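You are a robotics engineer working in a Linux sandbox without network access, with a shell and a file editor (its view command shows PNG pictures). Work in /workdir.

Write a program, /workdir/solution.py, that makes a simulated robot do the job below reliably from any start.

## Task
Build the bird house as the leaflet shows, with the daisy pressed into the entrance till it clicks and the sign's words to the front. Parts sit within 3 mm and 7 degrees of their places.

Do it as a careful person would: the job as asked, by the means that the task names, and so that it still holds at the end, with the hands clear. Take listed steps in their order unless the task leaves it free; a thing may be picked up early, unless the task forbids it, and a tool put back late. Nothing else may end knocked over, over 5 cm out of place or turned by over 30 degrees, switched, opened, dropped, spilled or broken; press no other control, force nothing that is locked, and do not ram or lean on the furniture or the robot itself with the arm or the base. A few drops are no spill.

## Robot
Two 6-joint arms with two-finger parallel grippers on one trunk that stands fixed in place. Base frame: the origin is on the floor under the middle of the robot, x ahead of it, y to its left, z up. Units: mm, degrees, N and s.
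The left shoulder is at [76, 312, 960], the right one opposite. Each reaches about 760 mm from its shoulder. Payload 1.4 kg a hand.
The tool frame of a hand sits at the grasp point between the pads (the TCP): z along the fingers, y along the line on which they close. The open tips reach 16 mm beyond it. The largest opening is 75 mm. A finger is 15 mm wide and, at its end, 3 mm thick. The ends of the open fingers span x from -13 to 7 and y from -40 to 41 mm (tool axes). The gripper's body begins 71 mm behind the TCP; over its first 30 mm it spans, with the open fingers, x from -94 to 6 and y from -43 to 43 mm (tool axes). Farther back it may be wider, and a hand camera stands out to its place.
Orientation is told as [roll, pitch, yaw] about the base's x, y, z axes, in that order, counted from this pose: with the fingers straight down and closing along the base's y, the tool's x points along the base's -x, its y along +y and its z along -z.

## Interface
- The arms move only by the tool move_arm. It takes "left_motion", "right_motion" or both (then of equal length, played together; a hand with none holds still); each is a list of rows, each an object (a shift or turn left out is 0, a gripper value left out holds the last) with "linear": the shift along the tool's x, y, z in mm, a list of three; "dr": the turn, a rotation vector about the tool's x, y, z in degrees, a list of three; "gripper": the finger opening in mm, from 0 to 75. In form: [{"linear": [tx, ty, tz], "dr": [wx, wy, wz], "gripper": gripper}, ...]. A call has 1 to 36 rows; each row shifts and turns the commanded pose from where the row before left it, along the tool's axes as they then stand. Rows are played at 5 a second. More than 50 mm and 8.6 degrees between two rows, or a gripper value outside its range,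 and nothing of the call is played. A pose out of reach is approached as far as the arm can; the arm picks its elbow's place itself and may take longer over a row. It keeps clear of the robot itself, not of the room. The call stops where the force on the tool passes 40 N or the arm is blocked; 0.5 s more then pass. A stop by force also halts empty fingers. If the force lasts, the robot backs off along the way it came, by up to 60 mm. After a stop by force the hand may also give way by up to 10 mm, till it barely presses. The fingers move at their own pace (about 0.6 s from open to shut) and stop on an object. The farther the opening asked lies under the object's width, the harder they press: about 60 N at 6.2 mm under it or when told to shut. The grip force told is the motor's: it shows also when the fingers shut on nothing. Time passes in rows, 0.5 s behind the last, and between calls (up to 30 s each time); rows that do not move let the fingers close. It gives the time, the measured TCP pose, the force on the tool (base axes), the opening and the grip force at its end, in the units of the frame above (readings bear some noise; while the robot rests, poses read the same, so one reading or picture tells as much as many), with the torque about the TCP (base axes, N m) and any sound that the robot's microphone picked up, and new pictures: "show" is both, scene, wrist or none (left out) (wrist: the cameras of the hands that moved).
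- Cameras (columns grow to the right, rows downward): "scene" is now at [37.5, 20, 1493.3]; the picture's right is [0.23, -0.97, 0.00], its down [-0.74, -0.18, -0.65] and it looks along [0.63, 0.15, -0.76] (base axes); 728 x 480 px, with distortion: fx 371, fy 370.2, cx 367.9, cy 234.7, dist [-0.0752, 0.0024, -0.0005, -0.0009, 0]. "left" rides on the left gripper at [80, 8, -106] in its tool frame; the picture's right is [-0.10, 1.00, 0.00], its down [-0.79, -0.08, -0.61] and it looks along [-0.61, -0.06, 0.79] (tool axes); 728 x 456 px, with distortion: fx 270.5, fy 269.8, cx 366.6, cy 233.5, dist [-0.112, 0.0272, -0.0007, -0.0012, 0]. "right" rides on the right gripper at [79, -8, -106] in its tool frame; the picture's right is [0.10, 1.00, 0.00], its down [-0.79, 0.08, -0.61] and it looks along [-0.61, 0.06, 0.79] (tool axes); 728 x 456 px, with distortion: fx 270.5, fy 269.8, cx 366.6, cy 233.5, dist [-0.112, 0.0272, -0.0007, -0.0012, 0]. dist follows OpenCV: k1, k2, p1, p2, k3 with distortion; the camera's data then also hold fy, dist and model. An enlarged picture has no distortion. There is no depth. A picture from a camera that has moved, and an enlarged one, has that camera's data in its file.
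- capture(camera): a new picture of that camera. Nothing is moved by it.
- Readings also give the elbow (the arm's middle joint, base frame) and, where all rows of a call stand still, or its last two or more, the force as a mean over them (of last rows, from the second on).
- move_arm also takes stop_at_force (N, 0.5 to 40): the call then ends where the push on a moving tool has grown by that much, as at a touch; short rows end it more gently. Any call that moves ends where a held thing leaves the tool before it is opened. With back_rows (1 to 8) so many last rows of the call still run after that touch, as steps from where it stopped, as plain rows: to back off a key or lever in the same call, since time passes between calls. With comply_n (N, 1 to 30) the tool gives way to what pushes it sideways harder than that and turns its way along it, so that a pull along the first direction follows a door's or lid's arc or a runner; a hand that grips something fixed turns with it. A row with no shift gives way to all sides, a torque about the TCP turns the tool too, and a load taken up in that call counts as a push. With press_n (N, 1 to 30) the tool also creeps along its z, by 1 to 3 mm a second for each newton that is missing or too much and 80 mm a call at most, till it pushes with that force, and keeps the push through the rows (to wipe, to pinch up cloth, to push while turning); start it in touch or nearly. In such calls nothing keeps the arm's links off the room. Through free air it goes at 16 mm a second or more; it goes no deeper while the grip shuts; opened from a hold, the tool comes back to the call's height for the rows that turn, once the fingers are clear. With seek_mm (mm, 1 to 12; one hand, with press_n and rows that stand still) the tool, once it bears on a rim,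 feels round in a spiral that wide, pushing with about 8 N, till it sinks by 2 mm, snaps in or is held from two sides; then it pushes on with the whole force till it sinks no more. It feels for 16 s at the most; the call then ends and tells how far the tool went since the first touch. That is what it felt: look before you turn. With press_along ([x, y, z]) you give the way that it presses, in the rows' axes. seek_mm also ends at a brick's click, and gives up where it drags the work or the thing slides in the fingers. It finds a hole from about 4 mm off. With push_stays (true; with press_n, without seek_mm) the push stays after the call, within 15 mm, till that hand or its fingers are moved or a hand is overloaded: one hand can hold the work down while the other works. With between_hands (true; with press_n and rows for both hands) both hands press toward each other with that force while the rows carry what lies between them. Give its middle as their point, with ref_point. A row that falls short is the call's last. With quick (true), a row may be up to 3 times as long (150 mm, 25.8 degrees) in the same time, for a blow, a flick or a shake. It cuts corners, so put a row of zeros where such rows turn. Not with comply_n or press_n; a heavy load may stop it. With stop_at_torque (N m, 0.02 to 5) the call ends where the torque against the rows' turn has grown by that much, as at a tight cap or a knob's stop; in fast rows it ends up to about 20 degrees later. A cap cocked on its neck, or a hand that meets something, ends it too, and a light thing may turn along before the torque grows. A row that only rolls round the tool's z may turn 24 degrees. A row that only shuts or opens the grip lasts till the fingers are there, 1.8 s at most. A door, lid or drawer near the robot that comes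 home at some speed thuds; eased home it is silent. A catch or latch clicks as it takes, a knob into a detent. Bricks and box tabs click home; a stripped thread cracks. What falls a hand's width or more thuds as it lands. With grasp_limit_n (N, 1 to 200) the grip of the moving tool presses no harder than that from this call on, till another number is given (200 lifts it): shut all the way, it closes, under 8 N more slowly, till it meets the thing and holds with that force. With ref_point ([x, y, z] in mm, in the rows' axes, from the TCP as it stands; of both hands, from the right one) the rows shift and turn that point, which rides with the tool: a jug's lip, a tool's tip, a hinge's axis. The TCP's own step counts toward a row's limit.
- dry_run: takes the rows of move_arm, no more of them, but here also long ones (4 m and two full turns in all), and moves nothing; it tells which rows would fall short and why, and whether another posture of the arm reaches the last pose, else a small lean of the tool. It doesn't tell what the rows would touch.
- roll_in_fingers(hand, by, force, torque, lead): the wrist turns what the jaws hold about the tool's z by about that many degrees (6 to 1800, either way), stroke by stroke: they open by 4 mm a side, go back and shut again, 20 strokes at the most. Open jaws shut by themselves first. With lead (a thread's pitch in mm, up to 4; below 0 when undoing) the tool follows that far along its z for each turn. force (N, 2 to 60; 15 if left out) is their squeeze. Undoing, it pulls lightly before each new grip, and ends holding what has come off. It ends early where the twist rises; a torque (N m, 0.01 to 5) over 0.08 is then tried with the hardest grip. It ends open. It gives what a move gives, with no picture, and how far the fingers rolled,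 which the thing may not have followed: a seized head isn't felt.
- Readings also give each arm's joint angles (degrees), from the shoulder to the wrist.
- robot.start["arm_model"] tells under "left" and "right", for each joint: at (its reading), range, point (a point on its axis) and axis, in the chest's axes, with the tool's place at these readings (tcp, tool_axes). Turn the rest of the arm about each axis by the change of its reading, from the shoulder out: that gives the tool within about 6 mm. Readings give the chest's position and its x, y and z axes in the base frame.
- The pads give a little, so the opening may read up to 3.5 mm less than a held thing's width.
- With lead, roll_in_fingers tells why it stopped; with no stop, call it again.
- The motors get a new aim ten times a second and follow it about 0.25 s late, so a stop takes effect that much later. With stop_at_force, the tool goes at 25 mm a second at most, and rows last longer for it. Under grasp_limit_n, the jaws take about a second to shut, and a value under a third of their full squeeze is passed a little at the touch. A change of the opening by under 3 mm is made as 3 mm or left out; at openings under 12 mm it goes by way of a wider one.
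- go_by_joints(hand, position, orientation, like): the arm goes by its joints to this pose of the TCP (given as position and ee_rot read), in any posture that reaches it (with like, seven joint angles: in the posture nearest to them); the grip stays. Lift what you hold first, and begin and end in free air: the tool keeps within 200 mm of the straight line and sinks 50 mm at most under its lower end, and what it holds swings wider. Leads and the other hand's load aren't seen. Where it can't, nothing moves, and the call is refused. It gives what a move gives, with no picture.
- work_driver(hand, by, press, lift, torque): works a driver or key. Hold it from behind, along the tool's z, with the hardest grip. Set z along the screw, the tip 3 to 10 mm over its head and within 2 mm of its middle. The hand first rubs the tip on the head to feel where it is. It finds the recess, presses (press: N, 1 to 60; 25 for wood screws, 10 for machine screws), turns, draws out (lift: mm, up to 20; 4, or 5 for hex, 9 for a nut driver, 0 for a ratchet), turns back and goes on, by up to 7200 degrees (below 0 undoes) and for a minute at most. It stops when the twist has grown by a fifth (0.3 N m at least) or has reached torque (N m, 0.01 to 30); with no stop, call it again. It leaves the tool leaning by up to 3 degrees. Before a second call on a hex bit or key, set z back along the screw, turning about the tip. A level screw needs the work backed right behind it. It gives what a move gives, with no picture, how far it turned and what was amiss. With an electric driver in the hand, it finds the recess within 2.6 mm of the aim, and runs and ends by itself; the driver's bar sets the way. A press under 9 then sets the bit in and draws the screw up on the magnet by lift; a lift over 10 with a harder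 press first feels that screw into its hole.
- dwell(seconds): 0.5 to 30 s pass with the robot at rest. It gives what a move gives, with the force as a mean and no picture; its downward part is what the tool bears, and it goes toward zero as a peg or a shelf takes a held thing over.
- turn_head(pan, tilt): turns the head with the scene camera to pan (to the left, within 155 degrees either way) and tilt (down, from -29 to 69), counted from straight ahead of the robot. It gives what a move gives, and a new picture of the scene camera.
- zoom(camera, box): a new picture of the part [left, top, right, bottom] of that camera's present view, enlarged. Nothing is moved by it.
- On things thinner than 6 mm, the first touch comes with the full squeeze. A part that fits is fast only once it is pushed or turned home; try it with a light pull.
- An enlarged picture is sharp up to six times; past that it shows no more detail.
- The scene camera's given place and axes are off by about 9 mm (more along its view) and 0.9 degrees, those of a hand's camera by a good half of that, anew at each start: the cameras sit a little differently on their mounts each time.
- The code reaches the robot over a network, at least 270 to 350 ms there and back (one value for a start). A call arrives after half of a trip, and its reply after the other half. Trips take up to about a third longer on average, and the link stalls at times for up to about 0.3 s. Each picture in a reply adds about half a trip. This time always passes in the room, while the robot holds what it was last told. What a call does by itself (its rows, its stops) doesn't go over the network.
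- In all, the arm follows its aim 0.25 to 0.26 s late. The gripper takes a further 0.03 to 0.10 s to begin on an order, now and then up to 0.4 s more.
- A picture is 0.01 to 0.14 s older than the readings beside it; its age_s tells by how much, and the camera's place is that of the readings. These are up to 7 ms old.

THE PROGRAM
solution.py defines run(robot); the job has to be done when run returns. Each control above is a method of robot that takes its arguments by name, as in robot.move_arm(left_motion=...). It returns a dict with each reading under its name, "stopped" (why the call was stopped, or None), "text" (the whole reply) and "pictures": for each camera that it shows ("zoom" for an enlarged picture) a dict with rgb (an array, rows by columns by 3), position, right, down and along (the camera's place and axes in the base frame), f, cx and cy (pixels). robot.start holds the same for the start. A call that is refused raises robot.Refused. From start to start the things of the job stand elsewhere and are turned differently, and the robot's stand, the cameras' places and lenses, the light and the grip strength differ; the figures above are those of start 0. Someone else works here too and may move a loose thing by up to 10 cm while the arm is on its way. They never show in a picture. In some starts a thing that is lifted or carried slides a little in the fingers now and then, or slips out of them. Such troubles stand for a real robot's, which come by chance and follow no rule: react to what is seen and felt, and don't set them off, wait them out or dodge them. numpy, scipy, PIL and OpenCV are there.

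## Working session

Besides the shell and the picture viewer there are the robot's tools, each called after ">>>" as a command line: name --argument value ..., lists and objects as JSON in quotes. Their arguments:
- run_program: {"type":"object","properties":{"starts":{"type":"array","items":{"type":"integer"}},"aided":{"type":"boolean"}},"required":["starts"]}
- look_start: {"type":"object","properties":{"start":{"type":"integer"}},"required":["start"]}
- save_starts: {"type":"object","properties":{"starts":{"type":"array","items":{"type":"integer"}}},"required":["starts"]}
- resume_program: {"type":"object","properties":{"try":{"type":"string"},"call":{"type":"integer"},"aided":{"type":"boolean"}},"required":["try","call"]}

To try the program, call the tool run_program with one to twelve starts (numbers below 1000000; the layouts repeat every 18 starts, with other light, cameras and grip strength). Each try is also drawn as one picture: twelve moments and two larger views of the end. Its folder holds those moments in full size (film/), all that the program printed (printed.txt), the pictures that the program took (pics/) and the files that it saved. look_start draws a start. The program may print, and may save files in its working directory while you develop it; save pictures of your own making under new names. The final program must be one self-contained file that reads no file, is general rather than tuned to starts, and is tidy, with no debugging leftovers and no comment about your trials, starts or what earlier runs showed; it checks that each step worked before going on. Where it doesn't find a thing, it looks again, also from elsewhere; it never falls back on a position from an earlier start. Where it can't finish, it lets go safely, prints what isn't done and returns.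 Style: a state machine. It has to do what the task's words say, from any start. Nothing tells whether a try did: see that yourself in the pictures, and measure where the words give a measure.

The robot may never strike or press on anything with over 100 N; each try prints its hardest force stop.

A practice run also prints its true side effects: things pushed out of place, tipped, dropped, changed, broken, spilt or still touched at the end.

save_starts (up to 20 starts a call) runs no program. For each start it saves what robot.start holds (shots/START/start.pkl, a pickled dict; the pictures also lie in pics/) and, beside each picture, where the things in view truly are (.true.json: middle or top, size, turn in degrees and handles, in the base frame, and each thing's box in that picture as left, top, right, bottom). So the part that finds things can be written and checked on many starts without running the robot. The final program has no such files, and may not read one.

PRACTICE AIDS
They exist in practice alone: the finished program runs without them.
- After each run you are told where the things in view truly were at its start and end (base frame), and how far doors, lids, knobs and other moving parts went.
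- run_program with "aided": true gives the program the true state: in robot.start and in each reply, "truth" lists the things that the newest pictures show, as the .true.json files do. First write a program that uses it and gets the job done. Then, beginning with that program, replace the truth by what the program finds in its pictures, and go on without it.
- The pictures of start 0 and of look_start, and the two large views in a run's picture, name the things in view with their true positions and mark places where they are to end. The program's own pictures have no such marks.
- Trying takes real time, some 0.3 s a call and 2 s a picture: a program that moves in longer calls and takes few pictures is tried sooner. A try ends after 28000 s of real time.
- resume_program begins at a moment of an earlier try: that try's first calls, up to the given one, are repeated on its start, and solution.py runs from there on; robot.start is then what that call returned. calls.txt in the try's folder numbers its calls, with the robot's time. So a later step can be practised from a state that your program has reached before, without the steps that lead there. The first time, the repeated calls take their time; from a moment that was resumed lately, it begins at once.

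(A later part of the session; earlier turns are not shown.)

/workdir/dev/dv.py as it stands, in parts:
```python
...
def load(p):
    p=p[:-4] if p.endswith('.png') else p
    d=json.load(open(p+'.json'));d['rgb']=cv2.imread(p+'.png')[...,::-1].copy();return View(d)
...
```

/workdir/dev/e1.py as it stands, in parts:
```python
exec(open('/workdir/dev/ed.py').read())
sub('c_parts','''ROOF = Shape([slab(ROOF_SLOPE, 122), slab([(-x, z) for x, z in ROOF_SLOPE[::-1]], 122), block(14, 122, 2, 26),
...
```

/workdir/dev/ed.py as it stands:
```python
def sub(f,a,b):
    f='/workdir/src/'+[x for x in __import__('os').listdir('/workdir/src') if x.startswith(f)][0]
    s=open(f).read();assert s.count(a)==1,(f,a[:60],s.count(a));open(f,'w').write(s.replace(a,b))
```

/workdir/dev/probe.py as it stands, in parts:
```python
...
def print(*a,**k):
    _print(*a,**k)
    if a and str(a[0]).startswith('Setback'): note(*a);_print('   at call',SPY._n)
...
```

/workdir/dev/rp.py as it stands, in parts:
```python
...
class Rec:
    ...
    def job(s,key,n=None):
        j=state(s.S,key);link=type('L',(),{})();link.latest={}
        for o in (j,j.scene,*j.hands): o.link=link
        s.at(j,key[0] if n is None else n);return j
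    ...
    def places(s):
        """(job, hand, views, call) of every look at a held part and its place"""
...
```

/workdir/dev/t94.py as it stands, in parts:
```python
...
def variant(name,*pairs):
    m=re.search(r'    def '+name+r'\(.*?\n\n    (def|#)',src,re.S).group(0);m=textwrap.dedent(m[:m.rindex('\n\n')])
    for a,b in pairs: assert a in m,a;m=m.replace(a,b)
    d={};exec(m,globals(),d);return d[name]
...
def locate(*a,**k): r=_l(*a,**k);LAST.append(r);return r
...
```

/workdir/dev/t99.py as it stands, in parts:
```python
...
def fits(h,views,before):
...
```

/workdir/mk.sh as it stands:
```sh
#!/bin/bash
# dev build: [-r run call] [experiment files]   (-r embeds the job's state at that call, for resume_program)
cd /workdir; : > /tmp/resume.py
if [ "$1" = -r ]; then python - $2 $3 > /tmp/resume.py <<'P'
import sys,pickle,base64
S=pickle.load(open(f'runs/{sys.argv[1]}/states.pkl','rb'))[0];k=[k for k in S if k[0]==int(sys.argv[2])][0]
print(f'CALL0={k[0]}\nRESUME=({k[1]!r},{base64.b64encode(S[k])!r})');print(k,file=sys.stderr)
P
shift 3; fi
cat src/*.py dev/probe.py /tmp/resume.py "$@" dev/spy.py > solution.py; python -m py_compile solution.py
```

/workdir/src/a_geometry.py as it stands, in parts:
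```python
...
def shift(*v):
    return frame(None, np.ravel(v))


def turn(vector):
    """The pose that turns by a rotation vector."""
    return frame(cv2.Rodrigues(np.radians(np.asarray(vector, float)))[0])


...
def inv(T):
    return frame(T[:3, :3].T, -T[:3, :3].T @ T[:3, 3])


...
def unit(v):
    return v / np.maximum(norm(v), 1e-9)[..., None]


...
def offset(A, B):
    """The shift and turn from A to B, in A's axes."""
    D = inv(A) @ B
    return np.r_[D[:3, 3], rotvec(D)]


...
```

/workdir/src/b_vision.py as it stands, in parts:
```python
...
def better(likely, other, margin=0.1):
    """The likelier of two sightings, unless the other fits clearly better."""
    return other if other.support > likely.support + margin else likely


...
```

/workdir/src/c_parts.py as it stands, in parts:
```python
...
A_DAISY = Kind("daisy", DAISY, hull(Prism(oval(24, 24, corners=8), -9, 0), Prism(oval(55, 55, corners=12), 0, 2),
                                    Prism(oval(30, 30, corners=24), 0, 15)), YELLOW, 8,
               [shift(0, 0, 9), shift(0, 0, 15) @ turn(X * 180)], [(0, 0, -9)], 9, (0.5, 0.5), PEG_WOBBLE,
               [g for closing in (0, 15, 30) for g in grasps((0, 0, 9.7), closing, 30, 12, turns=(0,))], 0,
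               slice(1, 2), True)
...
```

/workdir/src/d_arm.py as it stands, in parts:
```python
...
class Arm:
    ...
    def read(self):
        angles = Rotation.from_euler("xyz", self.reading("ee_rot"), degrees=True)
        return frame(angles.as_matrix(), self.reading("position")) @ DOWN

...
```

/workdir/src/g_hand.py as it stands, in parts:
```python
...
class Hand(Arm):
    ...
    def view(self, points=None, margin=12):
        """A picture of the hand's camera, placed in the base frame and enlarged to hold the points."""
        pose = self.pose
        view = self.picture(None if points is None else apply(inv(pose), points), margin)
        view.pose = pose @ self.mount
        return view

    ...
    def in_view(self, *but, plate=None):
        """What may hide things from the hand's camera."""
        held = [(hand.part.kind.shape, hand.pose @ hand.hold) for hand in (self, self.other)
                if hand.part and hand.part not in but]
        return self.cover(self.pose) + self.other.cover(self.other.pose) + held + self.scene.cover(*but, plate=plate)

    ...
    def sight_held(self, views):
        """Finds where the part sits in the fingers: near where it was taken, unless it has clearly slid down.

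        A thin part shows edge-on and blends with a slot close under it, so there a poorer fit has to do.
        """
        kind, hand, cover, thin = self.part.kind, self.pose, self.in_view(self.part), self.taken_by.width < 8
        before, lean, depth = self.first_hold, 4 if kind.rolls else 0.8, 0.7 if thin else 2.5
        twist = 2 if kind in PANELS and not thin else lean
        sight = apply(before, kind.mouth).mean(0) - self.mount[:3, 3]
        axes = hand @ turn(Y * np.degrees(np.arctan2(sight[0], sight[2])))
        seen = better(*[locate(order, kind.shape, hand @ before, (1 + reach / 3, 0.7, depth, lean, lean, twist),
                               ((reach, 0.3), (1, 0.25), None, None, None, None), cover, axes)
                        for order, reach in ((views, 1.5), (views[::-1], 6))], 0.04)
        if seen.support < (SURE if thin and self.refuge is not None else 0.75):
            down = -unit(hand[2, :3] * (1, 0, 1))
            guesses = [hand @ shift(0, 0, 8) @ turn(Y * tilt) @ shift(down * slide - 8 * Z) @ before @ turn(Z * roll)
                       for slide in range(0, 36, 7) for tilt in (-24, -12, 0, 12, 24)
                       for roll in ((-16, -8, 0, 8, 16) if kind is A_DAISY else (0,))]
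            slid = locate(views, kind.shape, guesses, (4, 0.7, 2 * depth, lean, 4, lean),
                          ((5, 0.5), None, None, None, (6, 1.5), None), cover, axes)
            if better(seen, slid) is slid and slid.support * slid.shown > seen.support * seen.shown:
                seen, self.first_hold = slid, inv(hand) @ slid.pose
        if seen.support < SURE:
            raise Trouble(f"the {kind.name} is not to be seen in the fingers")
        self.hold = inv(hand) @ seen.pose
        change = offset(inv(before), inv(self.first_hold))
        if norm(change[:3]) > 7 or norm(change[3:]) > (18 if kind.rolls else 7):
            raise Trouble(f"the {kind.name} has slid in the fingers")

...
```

View /tmp/m.png

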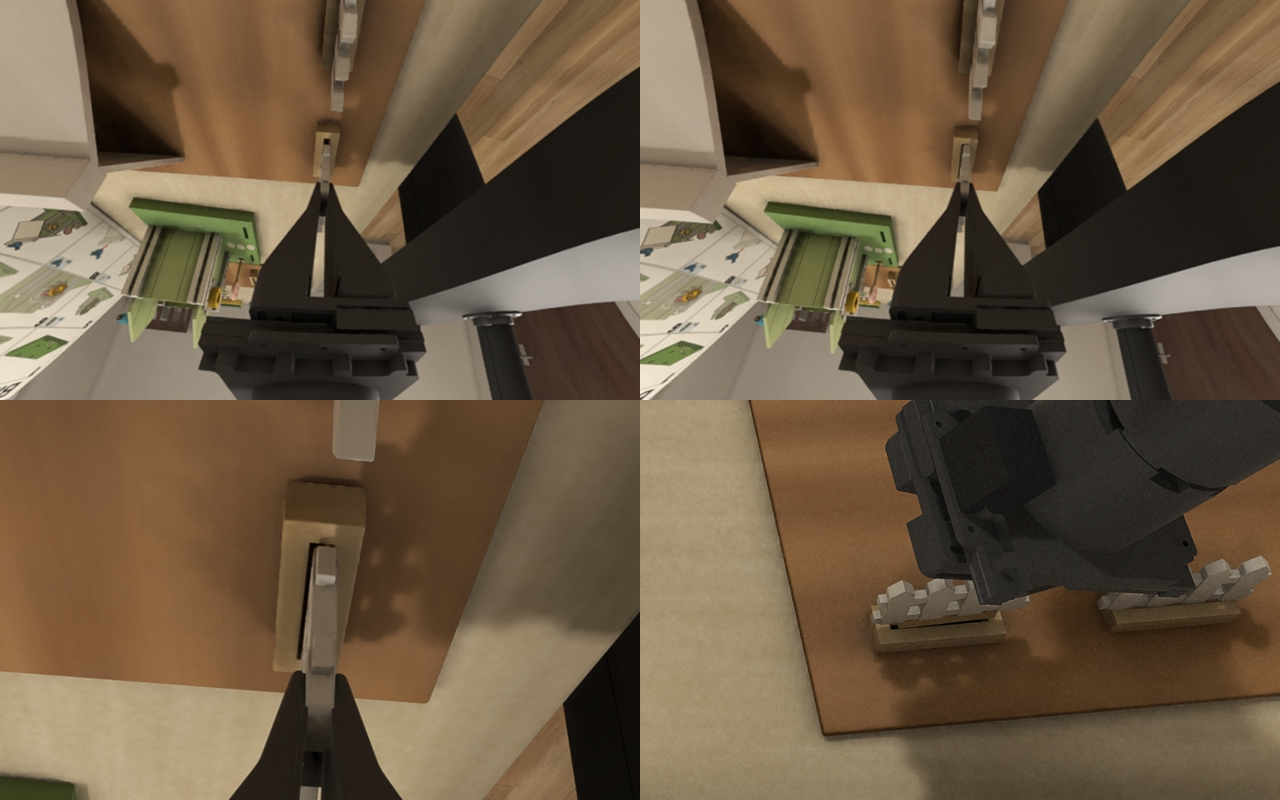

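```bash
cd /workdir && cat > dev/t100.py <<'E'
exec(open('/workdir/dev/t99.py').read().split("for d in sorted")[0])
for d in sorted(sum((glob.glob('/workdir/runs/'+p+'*') for p in sys.argv[1:]),[])):
    run=d.split('/')[-1];R=Rec(run)
    firsts={min(n for n in R.files if n>k[0])+1 for k in R.keys if k[1]=='carry' and any(n>k[0] for n in R.files)}
    for j,h,views,n in R.places():
        if n not in firsts or not h.part or h.taken_by.width>=8: continue
        fs=fits(h,views,h.first_hold)
        s=f'{run[4:]} {n} {h.part.kind.name[:5]} {h.name[0]}{h.taken_by.tilt} sb{h.setbacks}'
        for f in fs: s+=f' | {f.support:.2f}/{f.shown:.0f} {offset(inv(h.first_hold),inv(inv(h.pose)@f.pose))[[0,2,4]].round(1)}'
        print(s,'ADOPT' if fs[2].support>fs[0].support+.06 else '',flush=True)
E
python dev/t100.py 048 > /tmp/a.txt & python dev/t100.py 050 042 > /tmp/b.txt; wait; cat /tmp/a.txt /tmp/b.txt | wc -l; cat /tmp/a.txt /tmp/b.txt | tr -s ' ' | grep ADOPT
```

```text
63
start258 518 fence r30 sb0 | 0.67/131 [-0.6 -0.2 -0.3] | 0.73/137 [-0.2 -0.3 -1.6] | 0.75/137 [ 0.5 -1.3 -2. ] ADOPT
start286 610 fence r30 sb0 | 0.56/113 [ 0. -0. -0.2] | 0.62/112 [ 0.2 -0.3 -0.3] | 0.63/154 [-0. 0.1 -0.1] ADOPT
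start291 259 side l30 sb0 | 0.85/45 [-0.5 -0.1 -0.1] | 0.85/45 [ 0.4 -0. 1.9] | 0.92/46 [-1.4 -2.6 3.6] ADOPT
start291 373 side l30 sb1 | 0.82/45 [-0.3 -0.1 0.1] | 0.80/48 [-3.5 0.2 10.6] | 0.90/49 [-5. -5.4 4.3] ADOPT
```

```bash
cd /workdir && python - <<'E'
exec(open('/workdir/dev/ed.py').read())
sub('g_hand','''        kind, hand, cover, thin = self.part.kind, self.pose, self.in_view(self.part), self.taken_by.width < 8
''','''        def slid_by(order, slides, tilts):
            down = -unit(hand[2, :3] * (1, 0, 1))
            guesses = [hand @ shift(0, 0, 8) @ turn(Y * tilt) @ shift(down * slide - 8 * Z) @ before @ turn(Z * roll)
                       for slide in slides for tilt in tilts
                       for roll in ((-16, -8, 0, 8, 16) if kind is A_DAISY else (0,))]
            return locate(order, kind.shape, guesses, (4, 0.7, 2 * depth, lean, 4, lean),
                          ((5, 0.5), None, None, None, (6, 1.5), None), cover, axes)

        kind, hand, cover, thin = self.part.kind, self.pose, self.in_view(self.part), self.taken_by.width < 8
''')
sub('g_hand','''            down = -unit(hand[2, :3] * (1, 0, 1))
            guesses = [hand @ shift(0, 0, 8) @ turn(Y * tilt) @ shift(down * slide - 8 * Z) @ before @ turn(Z * roll)
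                       for slide in range(0, 36, 7) for tilt in (-24, -12, 0, 12, 24)
                       for roll in ((-16, -8, 0, 8, 16) if kind is A_DAISY else (0,))]
            slid = locate(views, kind.shape, guesses, (4, 0.7, 2 * depth, lean, 4, lean),
                          ((5, 0.5), None, None, None, (6, 1.5), None), cover, axes)
            if better(seen, slid) is slid and slid.support * slid.shown > seen.support * seen.shown:
''','''            slid = slid_by(views, range(0, 36, 7), range(-24, 25, 12))
            if thin:
                slid = better(slid, slid_by(views[::-1], range(0, 16, 3), range(-8, 9, 4)), 0)
            margin = 0.04 if thin and self.setbacks else 0.1
            if better(seen, slid, margin) is slid and slid.support * slid.shown > seen.support * seen.shown:
''')
E
cat > dev/t101.py <<'E'
exec(open('/workdir/dev/t94.py').read().split("if __name__")[0])
new=variant('sight_held');src=open('/workdir/bak/src_050/g_hand.py').read();old=variant('sight_held')
for d in sorted(sum((glob.glob('/workdir/runs/'+p+'*') for p in sys.argv[1:]),[])):
    run=d.split('/')[-1];R=Rec(run)
    for n,name,calls,_,true in pickle.load(open(d+'/held.pkl','rb')):
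        j=R.job((n,'held'));h=[x for x in j.hands if x.name==name][0]
        if h.taken_by.width>=8: continue
        views=[R.view(h,c) for c in calls];fh=h.first_hold
        s=f'{run[4:]} {n} {h.part.kind.name[:5]} {name[0]}{h.taken_by.tilt} sb{h.setbacks} {"first" if h.refuge is None else ""}';hs=[]
        for f in (old,new):
            h.first_hold=fh;LAST.clear();t=''
            try: f(h,views)
            except Trouble as e: t='T'
            hs.append(offset(inv(true),inv(h.hold)));s+=f' | {t} {hs[-1][[0,2,4]].round(1)}'
            if len(LAST)<3 and f is old: break
        if len(hs)>1 and np.abs(hs[0]-hs[1]).max()>.5: print(s,flush=True)
E
python dev/t101.py 049 > /tmp/a.txt & python dev/t101.py 044 > /tmp/b.txt; wait; cat /tmp/a.txt /tmp/b.txt | tr -s ' '
```

```text
start265 576 fence r30 sb0 first | [2.8 9.1 0.2] | T [ 0.2 -0.2 0.3]
start265 682 fence r30 sb0 first | [ 4.5 9.4 -7.7] | T [ 0.9 -0.8 0.4]
start265 830 fence r30 sb1 first | [ 4.6 9.4 -7.4] | T [-0.1 0.9 1.9]
start265 969 fence r30 sb2 first | T [-0.3 -2.4 4.6] | T [-0.2 1. 2.2]
start267 595 fence r30 sb0 first | T [-0.6 0.5 0.6] | T [-0.1 -0.3 0.1]
start268 557 sign r10 sb0 first | [ 1.8 3.8 -3.3] | [ 1. 0.8 -0.3]
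start268 640 fence r30 sb0 first | [ 5.2 9.9 -2.7] | T [-0.4 -0.3 0.2]
start269 810 fence r30 sb1 first | [ 3.6 5. -7.6] | T [ 0.5 -1.1 0.3]
start269 955 fence r30 sb3 first | [ 0.1 -1. 0.6] | [-0.2 -1.7 -3.5]
start269 1108 fence r30 sb4 first | [-0.1 -1.1 0.6] | [-0.2 -1.8 -4.3]
start238 659 fence r30 sb0 first | [-0.5 -0.2 -0.1] | [ 0.6 -0.7 -4.9]
start238 864 fence r30 sb2 first | [ 1.1 -0.4 -10.5] | [ 1.2 -3. -7.6]
start238 1019 fence r30 sb3 first | [ 1.4 -0.1 -10.5] | [-0.4 -1.2 -6.1]
start239 606 fence r40 sb0 first | T [-5.7 -2.4 25.8] | T [ 0.5 -0.8 0.8]
start240 580 fence r30 sb0 first | T [-0.1 -0.1 0.7] | T [-0.4 0.5 0.8]
start245 1021 side l30 sb0 first | T [-1.2 2.9 3.2] | T [0.6 3.3 1.6]
start246 764 sign r20 sb0 first | T [ 0.5 -1.6 0.9] | T [ 1.5 -0.4 -0.1]
start246 779 sign r20 sb1 first | [ 0.6 -1.6 0.7] | [ 2.5 -3.5 -0.6]
start246 930 fence r-20 sb0 first | [-2.1 6.8 0.1] | [-0.5 0.1 -0.4]
```

```bash
cd /workdir && python - <<'E'
exec(open('/workdir/dev/ed.py').read())
sub('g_hand','''            slid = slid_by(views, range(0, 36, 7), range(-24, 25, 12))
            if thin:
                slid = better(slid, slid_by(views[::-1], range(0, 16, 3), range(-8, 9, 4)), 0)
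            margin = 0.04 if thin and self.setbacks else 0.1
''','''            slid, margin = slid_by(views, range(0, 36, 7), range(-24, 25, 12)), 0.1
            if thin:
                slid = better(slid, slid_by(views[::-1], range(0, 16, 3), range(-8, 9, 4)), 0)
                margin = 0.04 if self.setbacks else 0.12
''')
E
sed -n '/def sight_held/,/def sight_place/p' src/g_hand.py; ./mk.sh dev/ex_slide.py; grep -n "^PATIENCE" solution.py
```

```text
    def sight_held(self, views):
        """Finds where the part sits in the fingers: near where it was taken, unless it has clearly slid down.

        A thin part shows edge-on and blends with a slot close under it, so there a poorer fit has to do.
        """
        def slid_by(order, slides, tilts):
            down = -unit(hand[2, :3] * (1, 0, 1))
            guesses = [hand @ shift(0, 0, 8) @ turn(Y * tilt) @ shift(down * slide - 8 * Z) @ before @ turn(Z * roll)
                       for slide in slides for tilt in tilts
                       for roll in ((-16, -8, 0, 8, 16) if kind is A_DAISY else (0,))]
            return locate(order, kind.shape, guesses, (4, 0.7, 2 * depth, lean, 4, lean),
                          ((5, 0.5), None, None, None, (6, 1.5), None), cover, axes)

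        kind, hand, cover, thin = self.part.kind, self.pose, self.in_view(self.part), self.taken_by.width < 8
        before, lean, depth = self.first_hold, 4 if kind.rolls else 0.8, 0.7 if thin else 2.5
        twist = 2 if kind in PANELS and not thin else lean
        sight = apply(before, kind.mouth).mean(0) - self.mount[:3, 3]
        axes = hand @ turn(Y * np.degrees(np.arctan2(sight[0], sight[2])))
        seen = better(*[locate(order, kind.shape, hand @ before, (1 + reach / 3, 0.7, depth, lean, lean, twist),
                               ((reach, 0.3), (1, 0.25), None, None, None, None), cover, axes)
                        for order, reach in ((views, 1.5), (views[::-1], 6))], 0.04)
        if seen.support < (SURE if thin and self.refuge is not None else 0.75):
            slid, margin = slid_by(views, range(0, 36, 7), range(-24, 25, 12)), 0.1
            if thin:
                slid = better(slid, slid_by(views[::-1], range(0, 16, 3), range(-8, 9, 4)), 0)
                margin = 0.04 if self.setbacks else 0.12
            if better(seen, slid, margin) is slid and slid.support * slid.shown > seen.support * seen.shown:
                seen, self.first_hold = slid, inv(hand) @ slid.pose
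        if seen.support < SURE:
            raise Trouble(f"the {kind.name} is not to be seen in the fingers")
        self.hold = inv(hand) @ seen.pose
        change = offset(inv(before), inv(self.first_hold))
        if norm(change[:3]) > 7 or norm(change[3:]) > (18 if kind.rolls else 7):
            raise Trouble(f"the {kind.name} has slid in the fingers")

    def sight_place(self, plan, base):
2268:PATIENCE = 24  # surveys and setbacks in a row that bring the house no further
2598:PATIENCE=12
```

>>> run_program --starts '[269,265,238,268,264,239]'

```text
start 269: the program ran to its end; ended at 2129 s after 1198 calls; force stops 0; side effects: none; picture: runs/051_start269/film.png
truly, at the start (base frame, mm): lawn plate middle [375.0, 7.0, 758.0], turned -99.0 degrees; corner post middle [277.0, 422.0, 812.0], turned -90.0 degrees; corner post middle [277.0, 352.0, 812.0], turned -90.0 degrees; corner post middle [278.0, 282.0, 812.0], turned -90.0 degrees; corner post middle [278.0, 212.0, 812.0], turned -90.0 degrees; side wall middle [367.0, 383.0, 806.0], turned -90.0 degrees; side wall middle [368.0, 253.0, 806.0], turned -90.0 degrees; plain gable middle [477.0, 384.0, 833.0], turned -90.0 degrees; entrance gable middle [478.0, 254.0, 833.0], turned -90.0 degrees; pitched roof middle [475.0, -231.0, 802.0], turned -84.0 degrees; picket fence middle [282.0, -210.0, 782.0], turned -84.0 degrees; picket fence middle [292.0, -310.0, 782.0], turned -84.0 degrees; garden sign middle [379.0, -382.0, 800.0], turned -84.0 degrees; wooden bird middle [514.0, -388.0, 778.0], turned -173.0 degrees; daisy ring middle [359.0, -200.0, 768.0], turned -170.0 degrees; roof board middle [399.0, -284.0, 759.0], turned -84.0 degrees
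truly, at the end (base frame, mm): lawn plate middle [429.0, 36.0, 758.0], turned -90.0 degrees; corner post middle [409.0, -7.0, 811.0], turned 178.0 degrees; corner post middle [409.0, 77.0, 811.0], turned 2.0 degrees; entrance gable middle [409.0, 35.0, 843.0], turned -90.0 degrees; pitched roof middle [450.0, 36.0, 900.0], turned -90.0 degrees; picket fence middle [361.0, -24.0, 780.0], turned -90.0 degrees; picket fence middle [360.0, 95.0, 780.0], turned 90.0 degrees; garden sign middle [382.0, 109.0, 798.0], turned -91.0 degrees; wooden bird middle [450.0, 37.0, 957.0], turned -90.0 degrees; daisy ring middle [403.0, 35.0, 850.0], turned 90.0 degrees; art brush middle [240.0, -590.0, 755.0], turned -90.0 degrees; gel swatch tile middle [340.0, -500.0, 751.0], turned -90.0 degrees; gel swatch tile middle [340.0, -590.0, 751.0], turned -90.0 degrees; gel pot lid middle [350.0, -730.0, 783.0], turned -90.0 degrees; gel pot middle [350.0, -730.0, 768.0], turned -90.0 degrees; thirty second key middle [507.0, -559.0, 849.0], slid to -0.0 (shut 0.0, open 2.0)
truly, parts that move: thirty second key slides from 0 (shut) to 2 (open) mm: -0 at the start, -0 to -0 on the way, -0 at the end
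Setback: the fence does not go in.
   at call 717
Setback: the fence does not go in.
   at call 856
Setback: the fence has slid in the fingers.
   at call 868
The bird house is built.
cpu 241.809677843 calls 1198 t 2127.0

start 265: the program ran to its end; ended at 1894 s after 957 calls; force stops 0; side effects: none; picture: runs/051_start265/film.png
truly, at the start (base frame, mm): lawn plate middle [456.0, -74.0, 758.0], turned -168.0 degrees; corner post middle [279.0, 340.0, 812.0], turned -91.0 degrees; corner post middle [278.0, 270.0, 812.0], turned -91.0 degrees; corner post middle [277.0, 200.0, 812.0], turned -91.0 degrees; corner post middle [276.0, 130.0, 812.0], turned -91.0 degrees; side wall middle [368.0, 299.0, 806.0], turned -91.0 degrees; side wall middle [366.0, 169.0, 806.0], turned -91.0 degrees; plain gable middle [478.0, 297.0, 833.0], turned -91.0 degrees; entrance gable middle [476.0, 167.0, 833.0], turned -91.0 degrees; pitched roof middle [465.0, -292.0, 802.0], turned -91.0 degrees; picket fence middle [276.0, -250.0, 782.0], turned -91.0 degrees; picket fence middle [275.0, -350.0, 782.0], turned -91.0 degrees; garden sign middle [354.0, -431.0, 800.0], turned -91.0 degrees; wooden bird middle [572.0, -418.0, 757.0], turned 91.0 degrees; daisy ring middle [351.0, -286.0, 768.0], turned -29.0 degrees; roof board middle [385.0, -336.0, 759.0], turned -91.0 degrees
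truly, at the end (base frame, mm): lawn plate middle [425.0, -25.0, 758.0], turned -88.0 degrees; corner post middle [404.0, 17.0, 811.0], turned -178.0 degrees; corner post middle [488.0, 20.0, 811.0], turned 1.0 degrees; corner post middle [407.0, -67.0, 811.0], turned 1.0 degrees; plain gable middle [489.0, -22.0, 843.0], turned -88.0 degrees; entrance gable middle [406.0, -25.0, 843.0], turned -88.0 degrees; pitched roof middle [448.0, -24.0, 900.0], turned -88.0 degrees; picket fence middle [356.0, 33.0, 780.0], turned -88.0 degrees; picket fence middle [359.0, -87.0, 780.0], turned 91.0 degrees; garden sign middle [377.0, 47.0, 798.0], turned -90.0 degrees; wooden bird middle [448.0, -22.0, 957.0], turned -88.0 degrees; daisy ring middle [400.0, -25.0, 850.0], turned -88.0 degrees; art brush middle [240.0, -640.0, 755.0], turned -90.0 degrees; gel swatch tile middle [340.0, -550.0, 751.0], turned -90.0 degrees; gel swatch tile middle [340.0, -640.0, 751.0], turned -90.0 degrees; blue t-shirt middle [321.0, 743.0, 782.0], its own corners (two of the hem, then the upper outer ends) [[325.0, 664.0, 751.0], [317.0, 736.0, 751.0], [419.0, 792.0, 751.0], [244.0, 688.0, 751.0]], the middle of its top edge [343.0, 827.0, 755.0], 21% lying open
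truly, parts that move: thirty second key slides from 0 (shut) to 2 (open) mm: -0 at the start, -0 to -0 on the way, -0 at the end; sixty second key slides from 0 (shut) to 2 (open) mm: -0 at the start, -0 to -0 on the way, -0 at the end; glue nozzle turns from 0 (shut) to 120 (open) degrees: 120 at the start, 120 to 120 on the way, 120 at the end
Setback: the side wall has slid in the fingers.
   at call 256
Setback: the fence has slid in the fingers.
   at call 685
Setback: the fingers missed the bird.
   at call 794
The bird house is built.
cpu 292.758984436 calls 957 t 1891.6

start 238: the program ran to its end; ended at 1436 s after 768 calls; force stops 0; side effects: none; picture: runs/051_start238/film.png
truly, at the start (base frame, mm): lawn plate middle [410.0, 16.0, 758.0], turned -88.0 degrees; corner post middle [288.0, 426.0, 812.0], turned -93.0 degrees; corner post middle [285.0, 356.0, 812.0], turned -93.0 degrees; corner post middle [282.0, 287.0, 812.0], turned -93.0 degrees; corner post middle [278.0, 217.0, 812.0], turned -93.0 degrees; side wall middle [376.0, 382.0, 806.0], turned -93.0 degrees; side wall middle [370.0, 252.0, 806.0], turned -93.0 degrees; plain gable middle [486.0, 377.0, 833.0], turned -93.0 degrees; entrance gable middle [480.0, 247.0, 833.0], turned -93.0 degrees; pitched roof middle [486.0, -233.0, 802.0], turned -91.0 degrees; picket fence middle [297.0, -188.0, 782.0], turned -91.0 degrees; picket fence middle [295.0, -288.0, 782.0], turned -91.0 degrees; garden sign middle [373.0, -370.0, 800.0], turned -91.0 degrees; wooden bird middle [538.0, -393.0, 778.0], turned -162.0 degrees; daisy ring middle [354.0, -225.0, 768.0], turned -152.0 degrees; gel swatch tile middle [340.0, -500.0, 751.0], turned -90.0 degrees
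truly, at the end (base frame, mm): lawn plate middle [435.0, 27.0, 758.0], turned -94.0 degrees; corner post middle [412.0, -14.0, 811.0], turned 175.0 degrees; corner post middle [418.0, 70.0, 811.0], turned -1.0 degrees; entrance gable middle [415.0, 28.0, 843.0], turned -94.0 degrees; pitched roof middle [456.0, 26.0, 900.0], turned -94.0 degrees; picket fence middle [371.0, 91.0, 780.0], turned 87.0 degrees; picket fence middle [363.0, -29.0, 780.0], turned -94.0 degrees; garden sign middle [393.0, 102.0, 798.0], turned -93.0 degrees; wooden bird middle [456.0, 27.0, 957.0], turned -92.0 degrees; daisy ring middle [410.0, 29.0, 850.0], turned 86.0 degrees; art brush middle [240.0, -590.0, 755.0], turned -90.0 degrees; gel swatch tile middle [340.0, -500.0, 751.0], turned -90.0 degrees; gel swatch tile middle [340.0, -590.0, 751.0], turned -90.0 degrees; gel pot lid middle [350.0, -730.0, 783.0], turned -90.0 degrees; thirty second key middle [507.0, -559.0, 849.0], slid to -0.0 (shut 0.0, open 2.0); sixty second key middle [507.0, -589.0, 849.0], slid to -0.0 (shut 0.0, open 2.0)
truly, parts that move: thirty second key slides from 0 (shut) to 2 (open) mm: -0 at the start, -0 to -0 on the way, -0 at the end; sixty second key slides from 0 (shut) to 2 (open) mm: -0 at the start, -0 to -0 on the way, -0 at the end
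Setback: the post has slid in the fingers.
   at call 219
The bird house is built.
cpu 145.69590979 calls 768 t 1433.7

start 268: the program ran to its end; ended at 1786 s after 950 calls; force stops 0; side effects: none; picture: runs/051_start268/film.png
truly, at the start (base frame, mm): lawn plate middle [418.0, -63.0, 758.0], turned 5.0 degrees; corner post middle [289.0, 336.0, 812.0], turned -93.0 degrees; corner post middle [286.0, 266.0, 812.0], turned -93.0 degrees; corner post middle [282.0, 196.0, 812.0], turned -93.0 degrees; corner post middle [279.0, 126.0, 812.0], turned -93.0 degrees; side wall middle [377.0, 292.0, 806.0], turned -93.0 degrees; side wall middle [371.0, 162.0, 806.0], turned -93.0 degrees; plain gable middle [487.0, 286.0, 833.0], turned -93.0 degrees; entrance gable middle [481.0, 156.0, 833.0], turned -93.0 degrees; pitched roof middle [462.0, -291.0, 802.0], turned -94.0 degrees; picket fence middle [275.0, -239.0, 782.0], turned -94.0 degrees; picket fence middle [268.0, -339.0, 782.0], turned -94.0 degrees; garden sign middle [343.0, -424.0, 800.0], turned -94.0 degrees; wooden bird middle [521.0, -451.0, 778.0], turned -134.0 degrees; daisy ring middle [326.0, -338.0, 768.0], turned -20.0 degrees; roof board middle [379.0, -331.0, 759.0], turned -94.0 degrees
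truly, at the end (base frame, mm): lawn plate middle [438.0, -30.0, 758.0], turned -92.0 degrees; corner post middle [417.0, -71.0, 811.0], turned 176.0 degrees; corner post middle [503.0, 11.0, 811.0], turned -3.0 degrees; corner post middle [419.0, 13.0, 811.0], turned -179.0 degrees; plain gable middle [502.0, -32.0, 843.0], turned -91.0 degrees; entrance gable middle [418.0, -29.0, 843.0], turned -92.0 degrees; pitched roof middle [459.0, -30.0, 900.0], turned -92.0 degrees; picket fence middle [372.0, 32.0, 780.0], turned -92.0 degrees; picket fence middle [369.0, -88.0, 780.0], turned 88.0 degrees; garden sign middle [395.0, 45.0, 798.0], turned -91.0 degrees; wooden bird middle [459.0, -28.0, 957.0], turned -92.0 degrees; daisy ring middle [413.0, -29.0, 850.0], turned -91.0 degrees; art brush middle [240.0, -640.0, 755.0], turned -90.0 degrees; gel swatch tile middle [340.0, -550.0, 751.0], turned -90.0 degrees; gel swatch tile middle [340.0, -640.0, 751.0], turned -90.0 degrees; blue t-shirt middle [321.0, 743.0, 782.0], its own corners (two of the hem, then the upper outer ends) [[325.0, 664.0, 751.0], [317.0, 736.0, 751.0], [419.0, 792.0, 751.0], [244.0, 688.0, 751.0]], the middle of its top edge [343.0, 827.0, 755.0], 21% lying open
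truly, parts that move: thirty second key slides from 0 (shut) to 2 (open) mm: -0 at the start, -0 to -0 on the way, -0 at the end; sixty second key slides from 0 (shut) to 2 (open) mm: -0 at the start, -0 to -0 on the way, -0 at the end
Setback: the fingers are stopped short of the side wall.
   at call 258
Setback: the entrance gable binds where it stands.
   at call 423
Setback: the fence does not go in.
   at call 729
The bird house is built.
cpu 174.357329541 calls 950 t 1783.9

start 264: the program ran to its end; ended at 1749 s after 924 calls; force stops 0; side effects: none; picture: runs/051_start264/film.png
truly, at the start (base frame, mm): lawn plate middle [350.0, 42.0, 758.0], turned -82.0 degrees; corner post middle [223.0, 446.0, 812.0], turned -88.0 degrees; corner post middle [226.0, 376.0, 812.0], turned -88.0 degrees; corner post middle [228.0, 306.0, 812.0], turned -88.0 degrees; corner post middle [231.0, 236.0, 812.0], turned -88.0 degrees; side wall middle [315.0, 409.0, 806.0], turned -88.0 degrees; side wall middle [319.0, 279.0, 806.0], turned -88.0 degrees; plain gable middle [425.0, 413.0, 833.0], turned -88.0 degrees; entrance gable middle [429.0, 283.0, 833.0], turned -88.0 degrees; pitched roof middle [418.0, -203.0, 802.0], turned -89.0 degrees; picket fence middle [227.0, -168.0, 782.0], turned -89.0 degrees; picket fence middle [230.0, -268.0, 782.0], turned -89.0 degrees; garden sign middle [312.0, -346.0, 800.0], turned -89.0 degrees; wooden bird middle [468.0, -333.0, 778.0], turned -167.0 degrees; daisy ring middle [260.0, -373.0, 768.0], turned -1.0 degrees; roof board middle [339.0, -250.0, 759.0], turned -89.0 degrees
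truly, at the end (base frame, mm): lawn plate middle [426.0, 28.0, 758.0], turned -89.0 degrees; corner post middle [407.0, -15.0, 811.0], turned -180.0 degrees; corner post middle [405.0, 69.0, 811.0], turned -87.0 degrees; entrance gable middle [406.0, 27.0, 843.0], turned -89.0 degrees; pitched roof middle [447.0, 28.0, 900.0], turned -88.0 degrees; picket fence middle [357.0, 86.0, 780.0], turned -89.0 degrees; picket fence middle [359.0, -33.0, 780.0], turned -89.0 degrees; garden sign middle [379.0, 100.0, 798.0], turned -88.0 degrees; wooden bird middle [447.0, 29.0, 957.0], turned -88.0 degrees; daisy ring middle [401.0, 27.0, 850.0], turned 91.0 degrees; art brush middle [190.0, -540.0, 755.0], turned -90.0 degrees; gel swatch tile middle [290.0, -540.0, 751.0], turned -90.0 degrees; gel swatch tile middle [290.0, -450.0, 751.0], turned -90.0 degrees; gel pot lid middle [300.0, -680.0, 783.0], turned -90.0 degrees; thirty second key middle [457.0, -509.0, 849.0], slid to -0.0 (shut 0.0, open 2.0); sixty second key middle [457.0, -539.0, 849.0], slid to -0.0 (shut 0.0, open 2.0)
truly, parts that move: thirty second key slides from 0 (shut) to 2 (open) mm: -0 at the start, -0 to -0 on the way, -0 at the end; sixty second key slides from 0 (shut) to 2 (open) mm: -0 at the start, -0 to -0 on the way, -0 at the end
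Setback: the post has slid in the fingers.
   at call 159
Setback: the side wall has slid in the fingers.
   at call 306
Setback: the sign has slid in the fingers.
   at call 690
Setback: the fence has slid in the fingers.
   at call 735
Setback: the fence has slid in the fingers.
   at call 821
The bird house is built.
cpu 223.49206228 calls 924 t 1747.3

start 239: the program ran to its end; ended at 1365 s after 744 calls; force stops 0; side effects: none; picture: runs/051_start239/film.png
truly, at the start (base frame, mm): lawn plate middle [438.0, 105.0, 758.0], turned -94.0 degrees; corner post middle [337.0, 483.0, 812.0], turned -88.0 degrees; corner post middle [339.0, 413.0, 812.0], turned -88.0 degrees; corner post middle [341.0, 343.0, 812.0], turned -88.0 degrees; corner post middle [343.0, 273.0, 812.0], turned -88.0 degrees; side wall middle [428.0, 446.0, 806.0], turned -88.0 degrees; side wall middle [432.0, 316.0, 806.0], turned -88.0 degrees; plain gable middle [538.0, 449.0, 833.0], turned -88.0 degrees; entrance gable middle [542.0, 319.0, 833.0], turned -88.0 degrees; pitched roof middle [516.0, -145.0, 802.0], turned -90.0 degrees; picket fence middle [326.0, -105.0, 782.0], turned -90.0 degrees; picket fence middle [326.0, -205.0, 782.0], turned -90.0 degrees; garden sign middle [406.0, -285.0, 800.0], turned -90.0 degrees; wooden bird middle [521.0, -288.0, 779.0], turned -90.0 degrees; daisy ring middle [412.0, -183.0, 768.0], turned -94.0 degrees; art brush middle [290.0, -490.0, 755.0], turned -90.0 degrees
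truly, at the end (base frame, mm): lawn plate middle [422.0, 71.0, 758.0], turned -89.0 degrees; corner post middle [403.0, 29.0, 811.0], turned -91.0 degrees; corner post middle [402.0, 113.0, 811.0], turned -87.0 degrees; entrance gable middle [403.0, 71.0, 843.0], turned -89.0 degrees; pitched roof middle [443.0, 72.0, 900.0], turned -88.0 degrees; picket fence middle [353.0, 130.0, 780.0], turned -89.0 degrees; picket fence middle [356.0, 9.0, 780.0], turned -89.0 degrees; garden sign middle [375.0, 143.0, 798.0], turned -89.0 degrees; wooden bird middle [443.0, 74.0, 957.0], turned -88.0 degrees; daisy ring middle [397.0, 71.0, 850.0], turned 91.0 degrees; art brush middle [290.0, -490.0, 755.0], turned -90.0 degrees; gel pot lid middle [400.0, -630.0, 783.0], turned -90.0 degrees; gel swatch tile middle [390.0, -490.0, 751.0], turned -90.0 degrees; gel pot middle [400.0, -630.0, 768.0], turned -90.0 degrees; gel swatch tile middle [390.0, -400.0, 751.0], turned -90.0 degrees; wall board middle [449.0, 382.0, 763.0], turned -88.0 degrees
truly, parts that move: thirty second key slides from 0 (shut) to 2 (open) mm: -0 at the start, -0 to -0 on the way, -0 at the end; sixty second key slides from 0 (shut) to 2 (open) mm: -0 at the start, -0 to -0 on the way, -0 at the end
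Setback: the fence has slid in the fingers.
   at call 602
The bird house is built.
cpu 131.853435785 calls 744 t 1362.6
```

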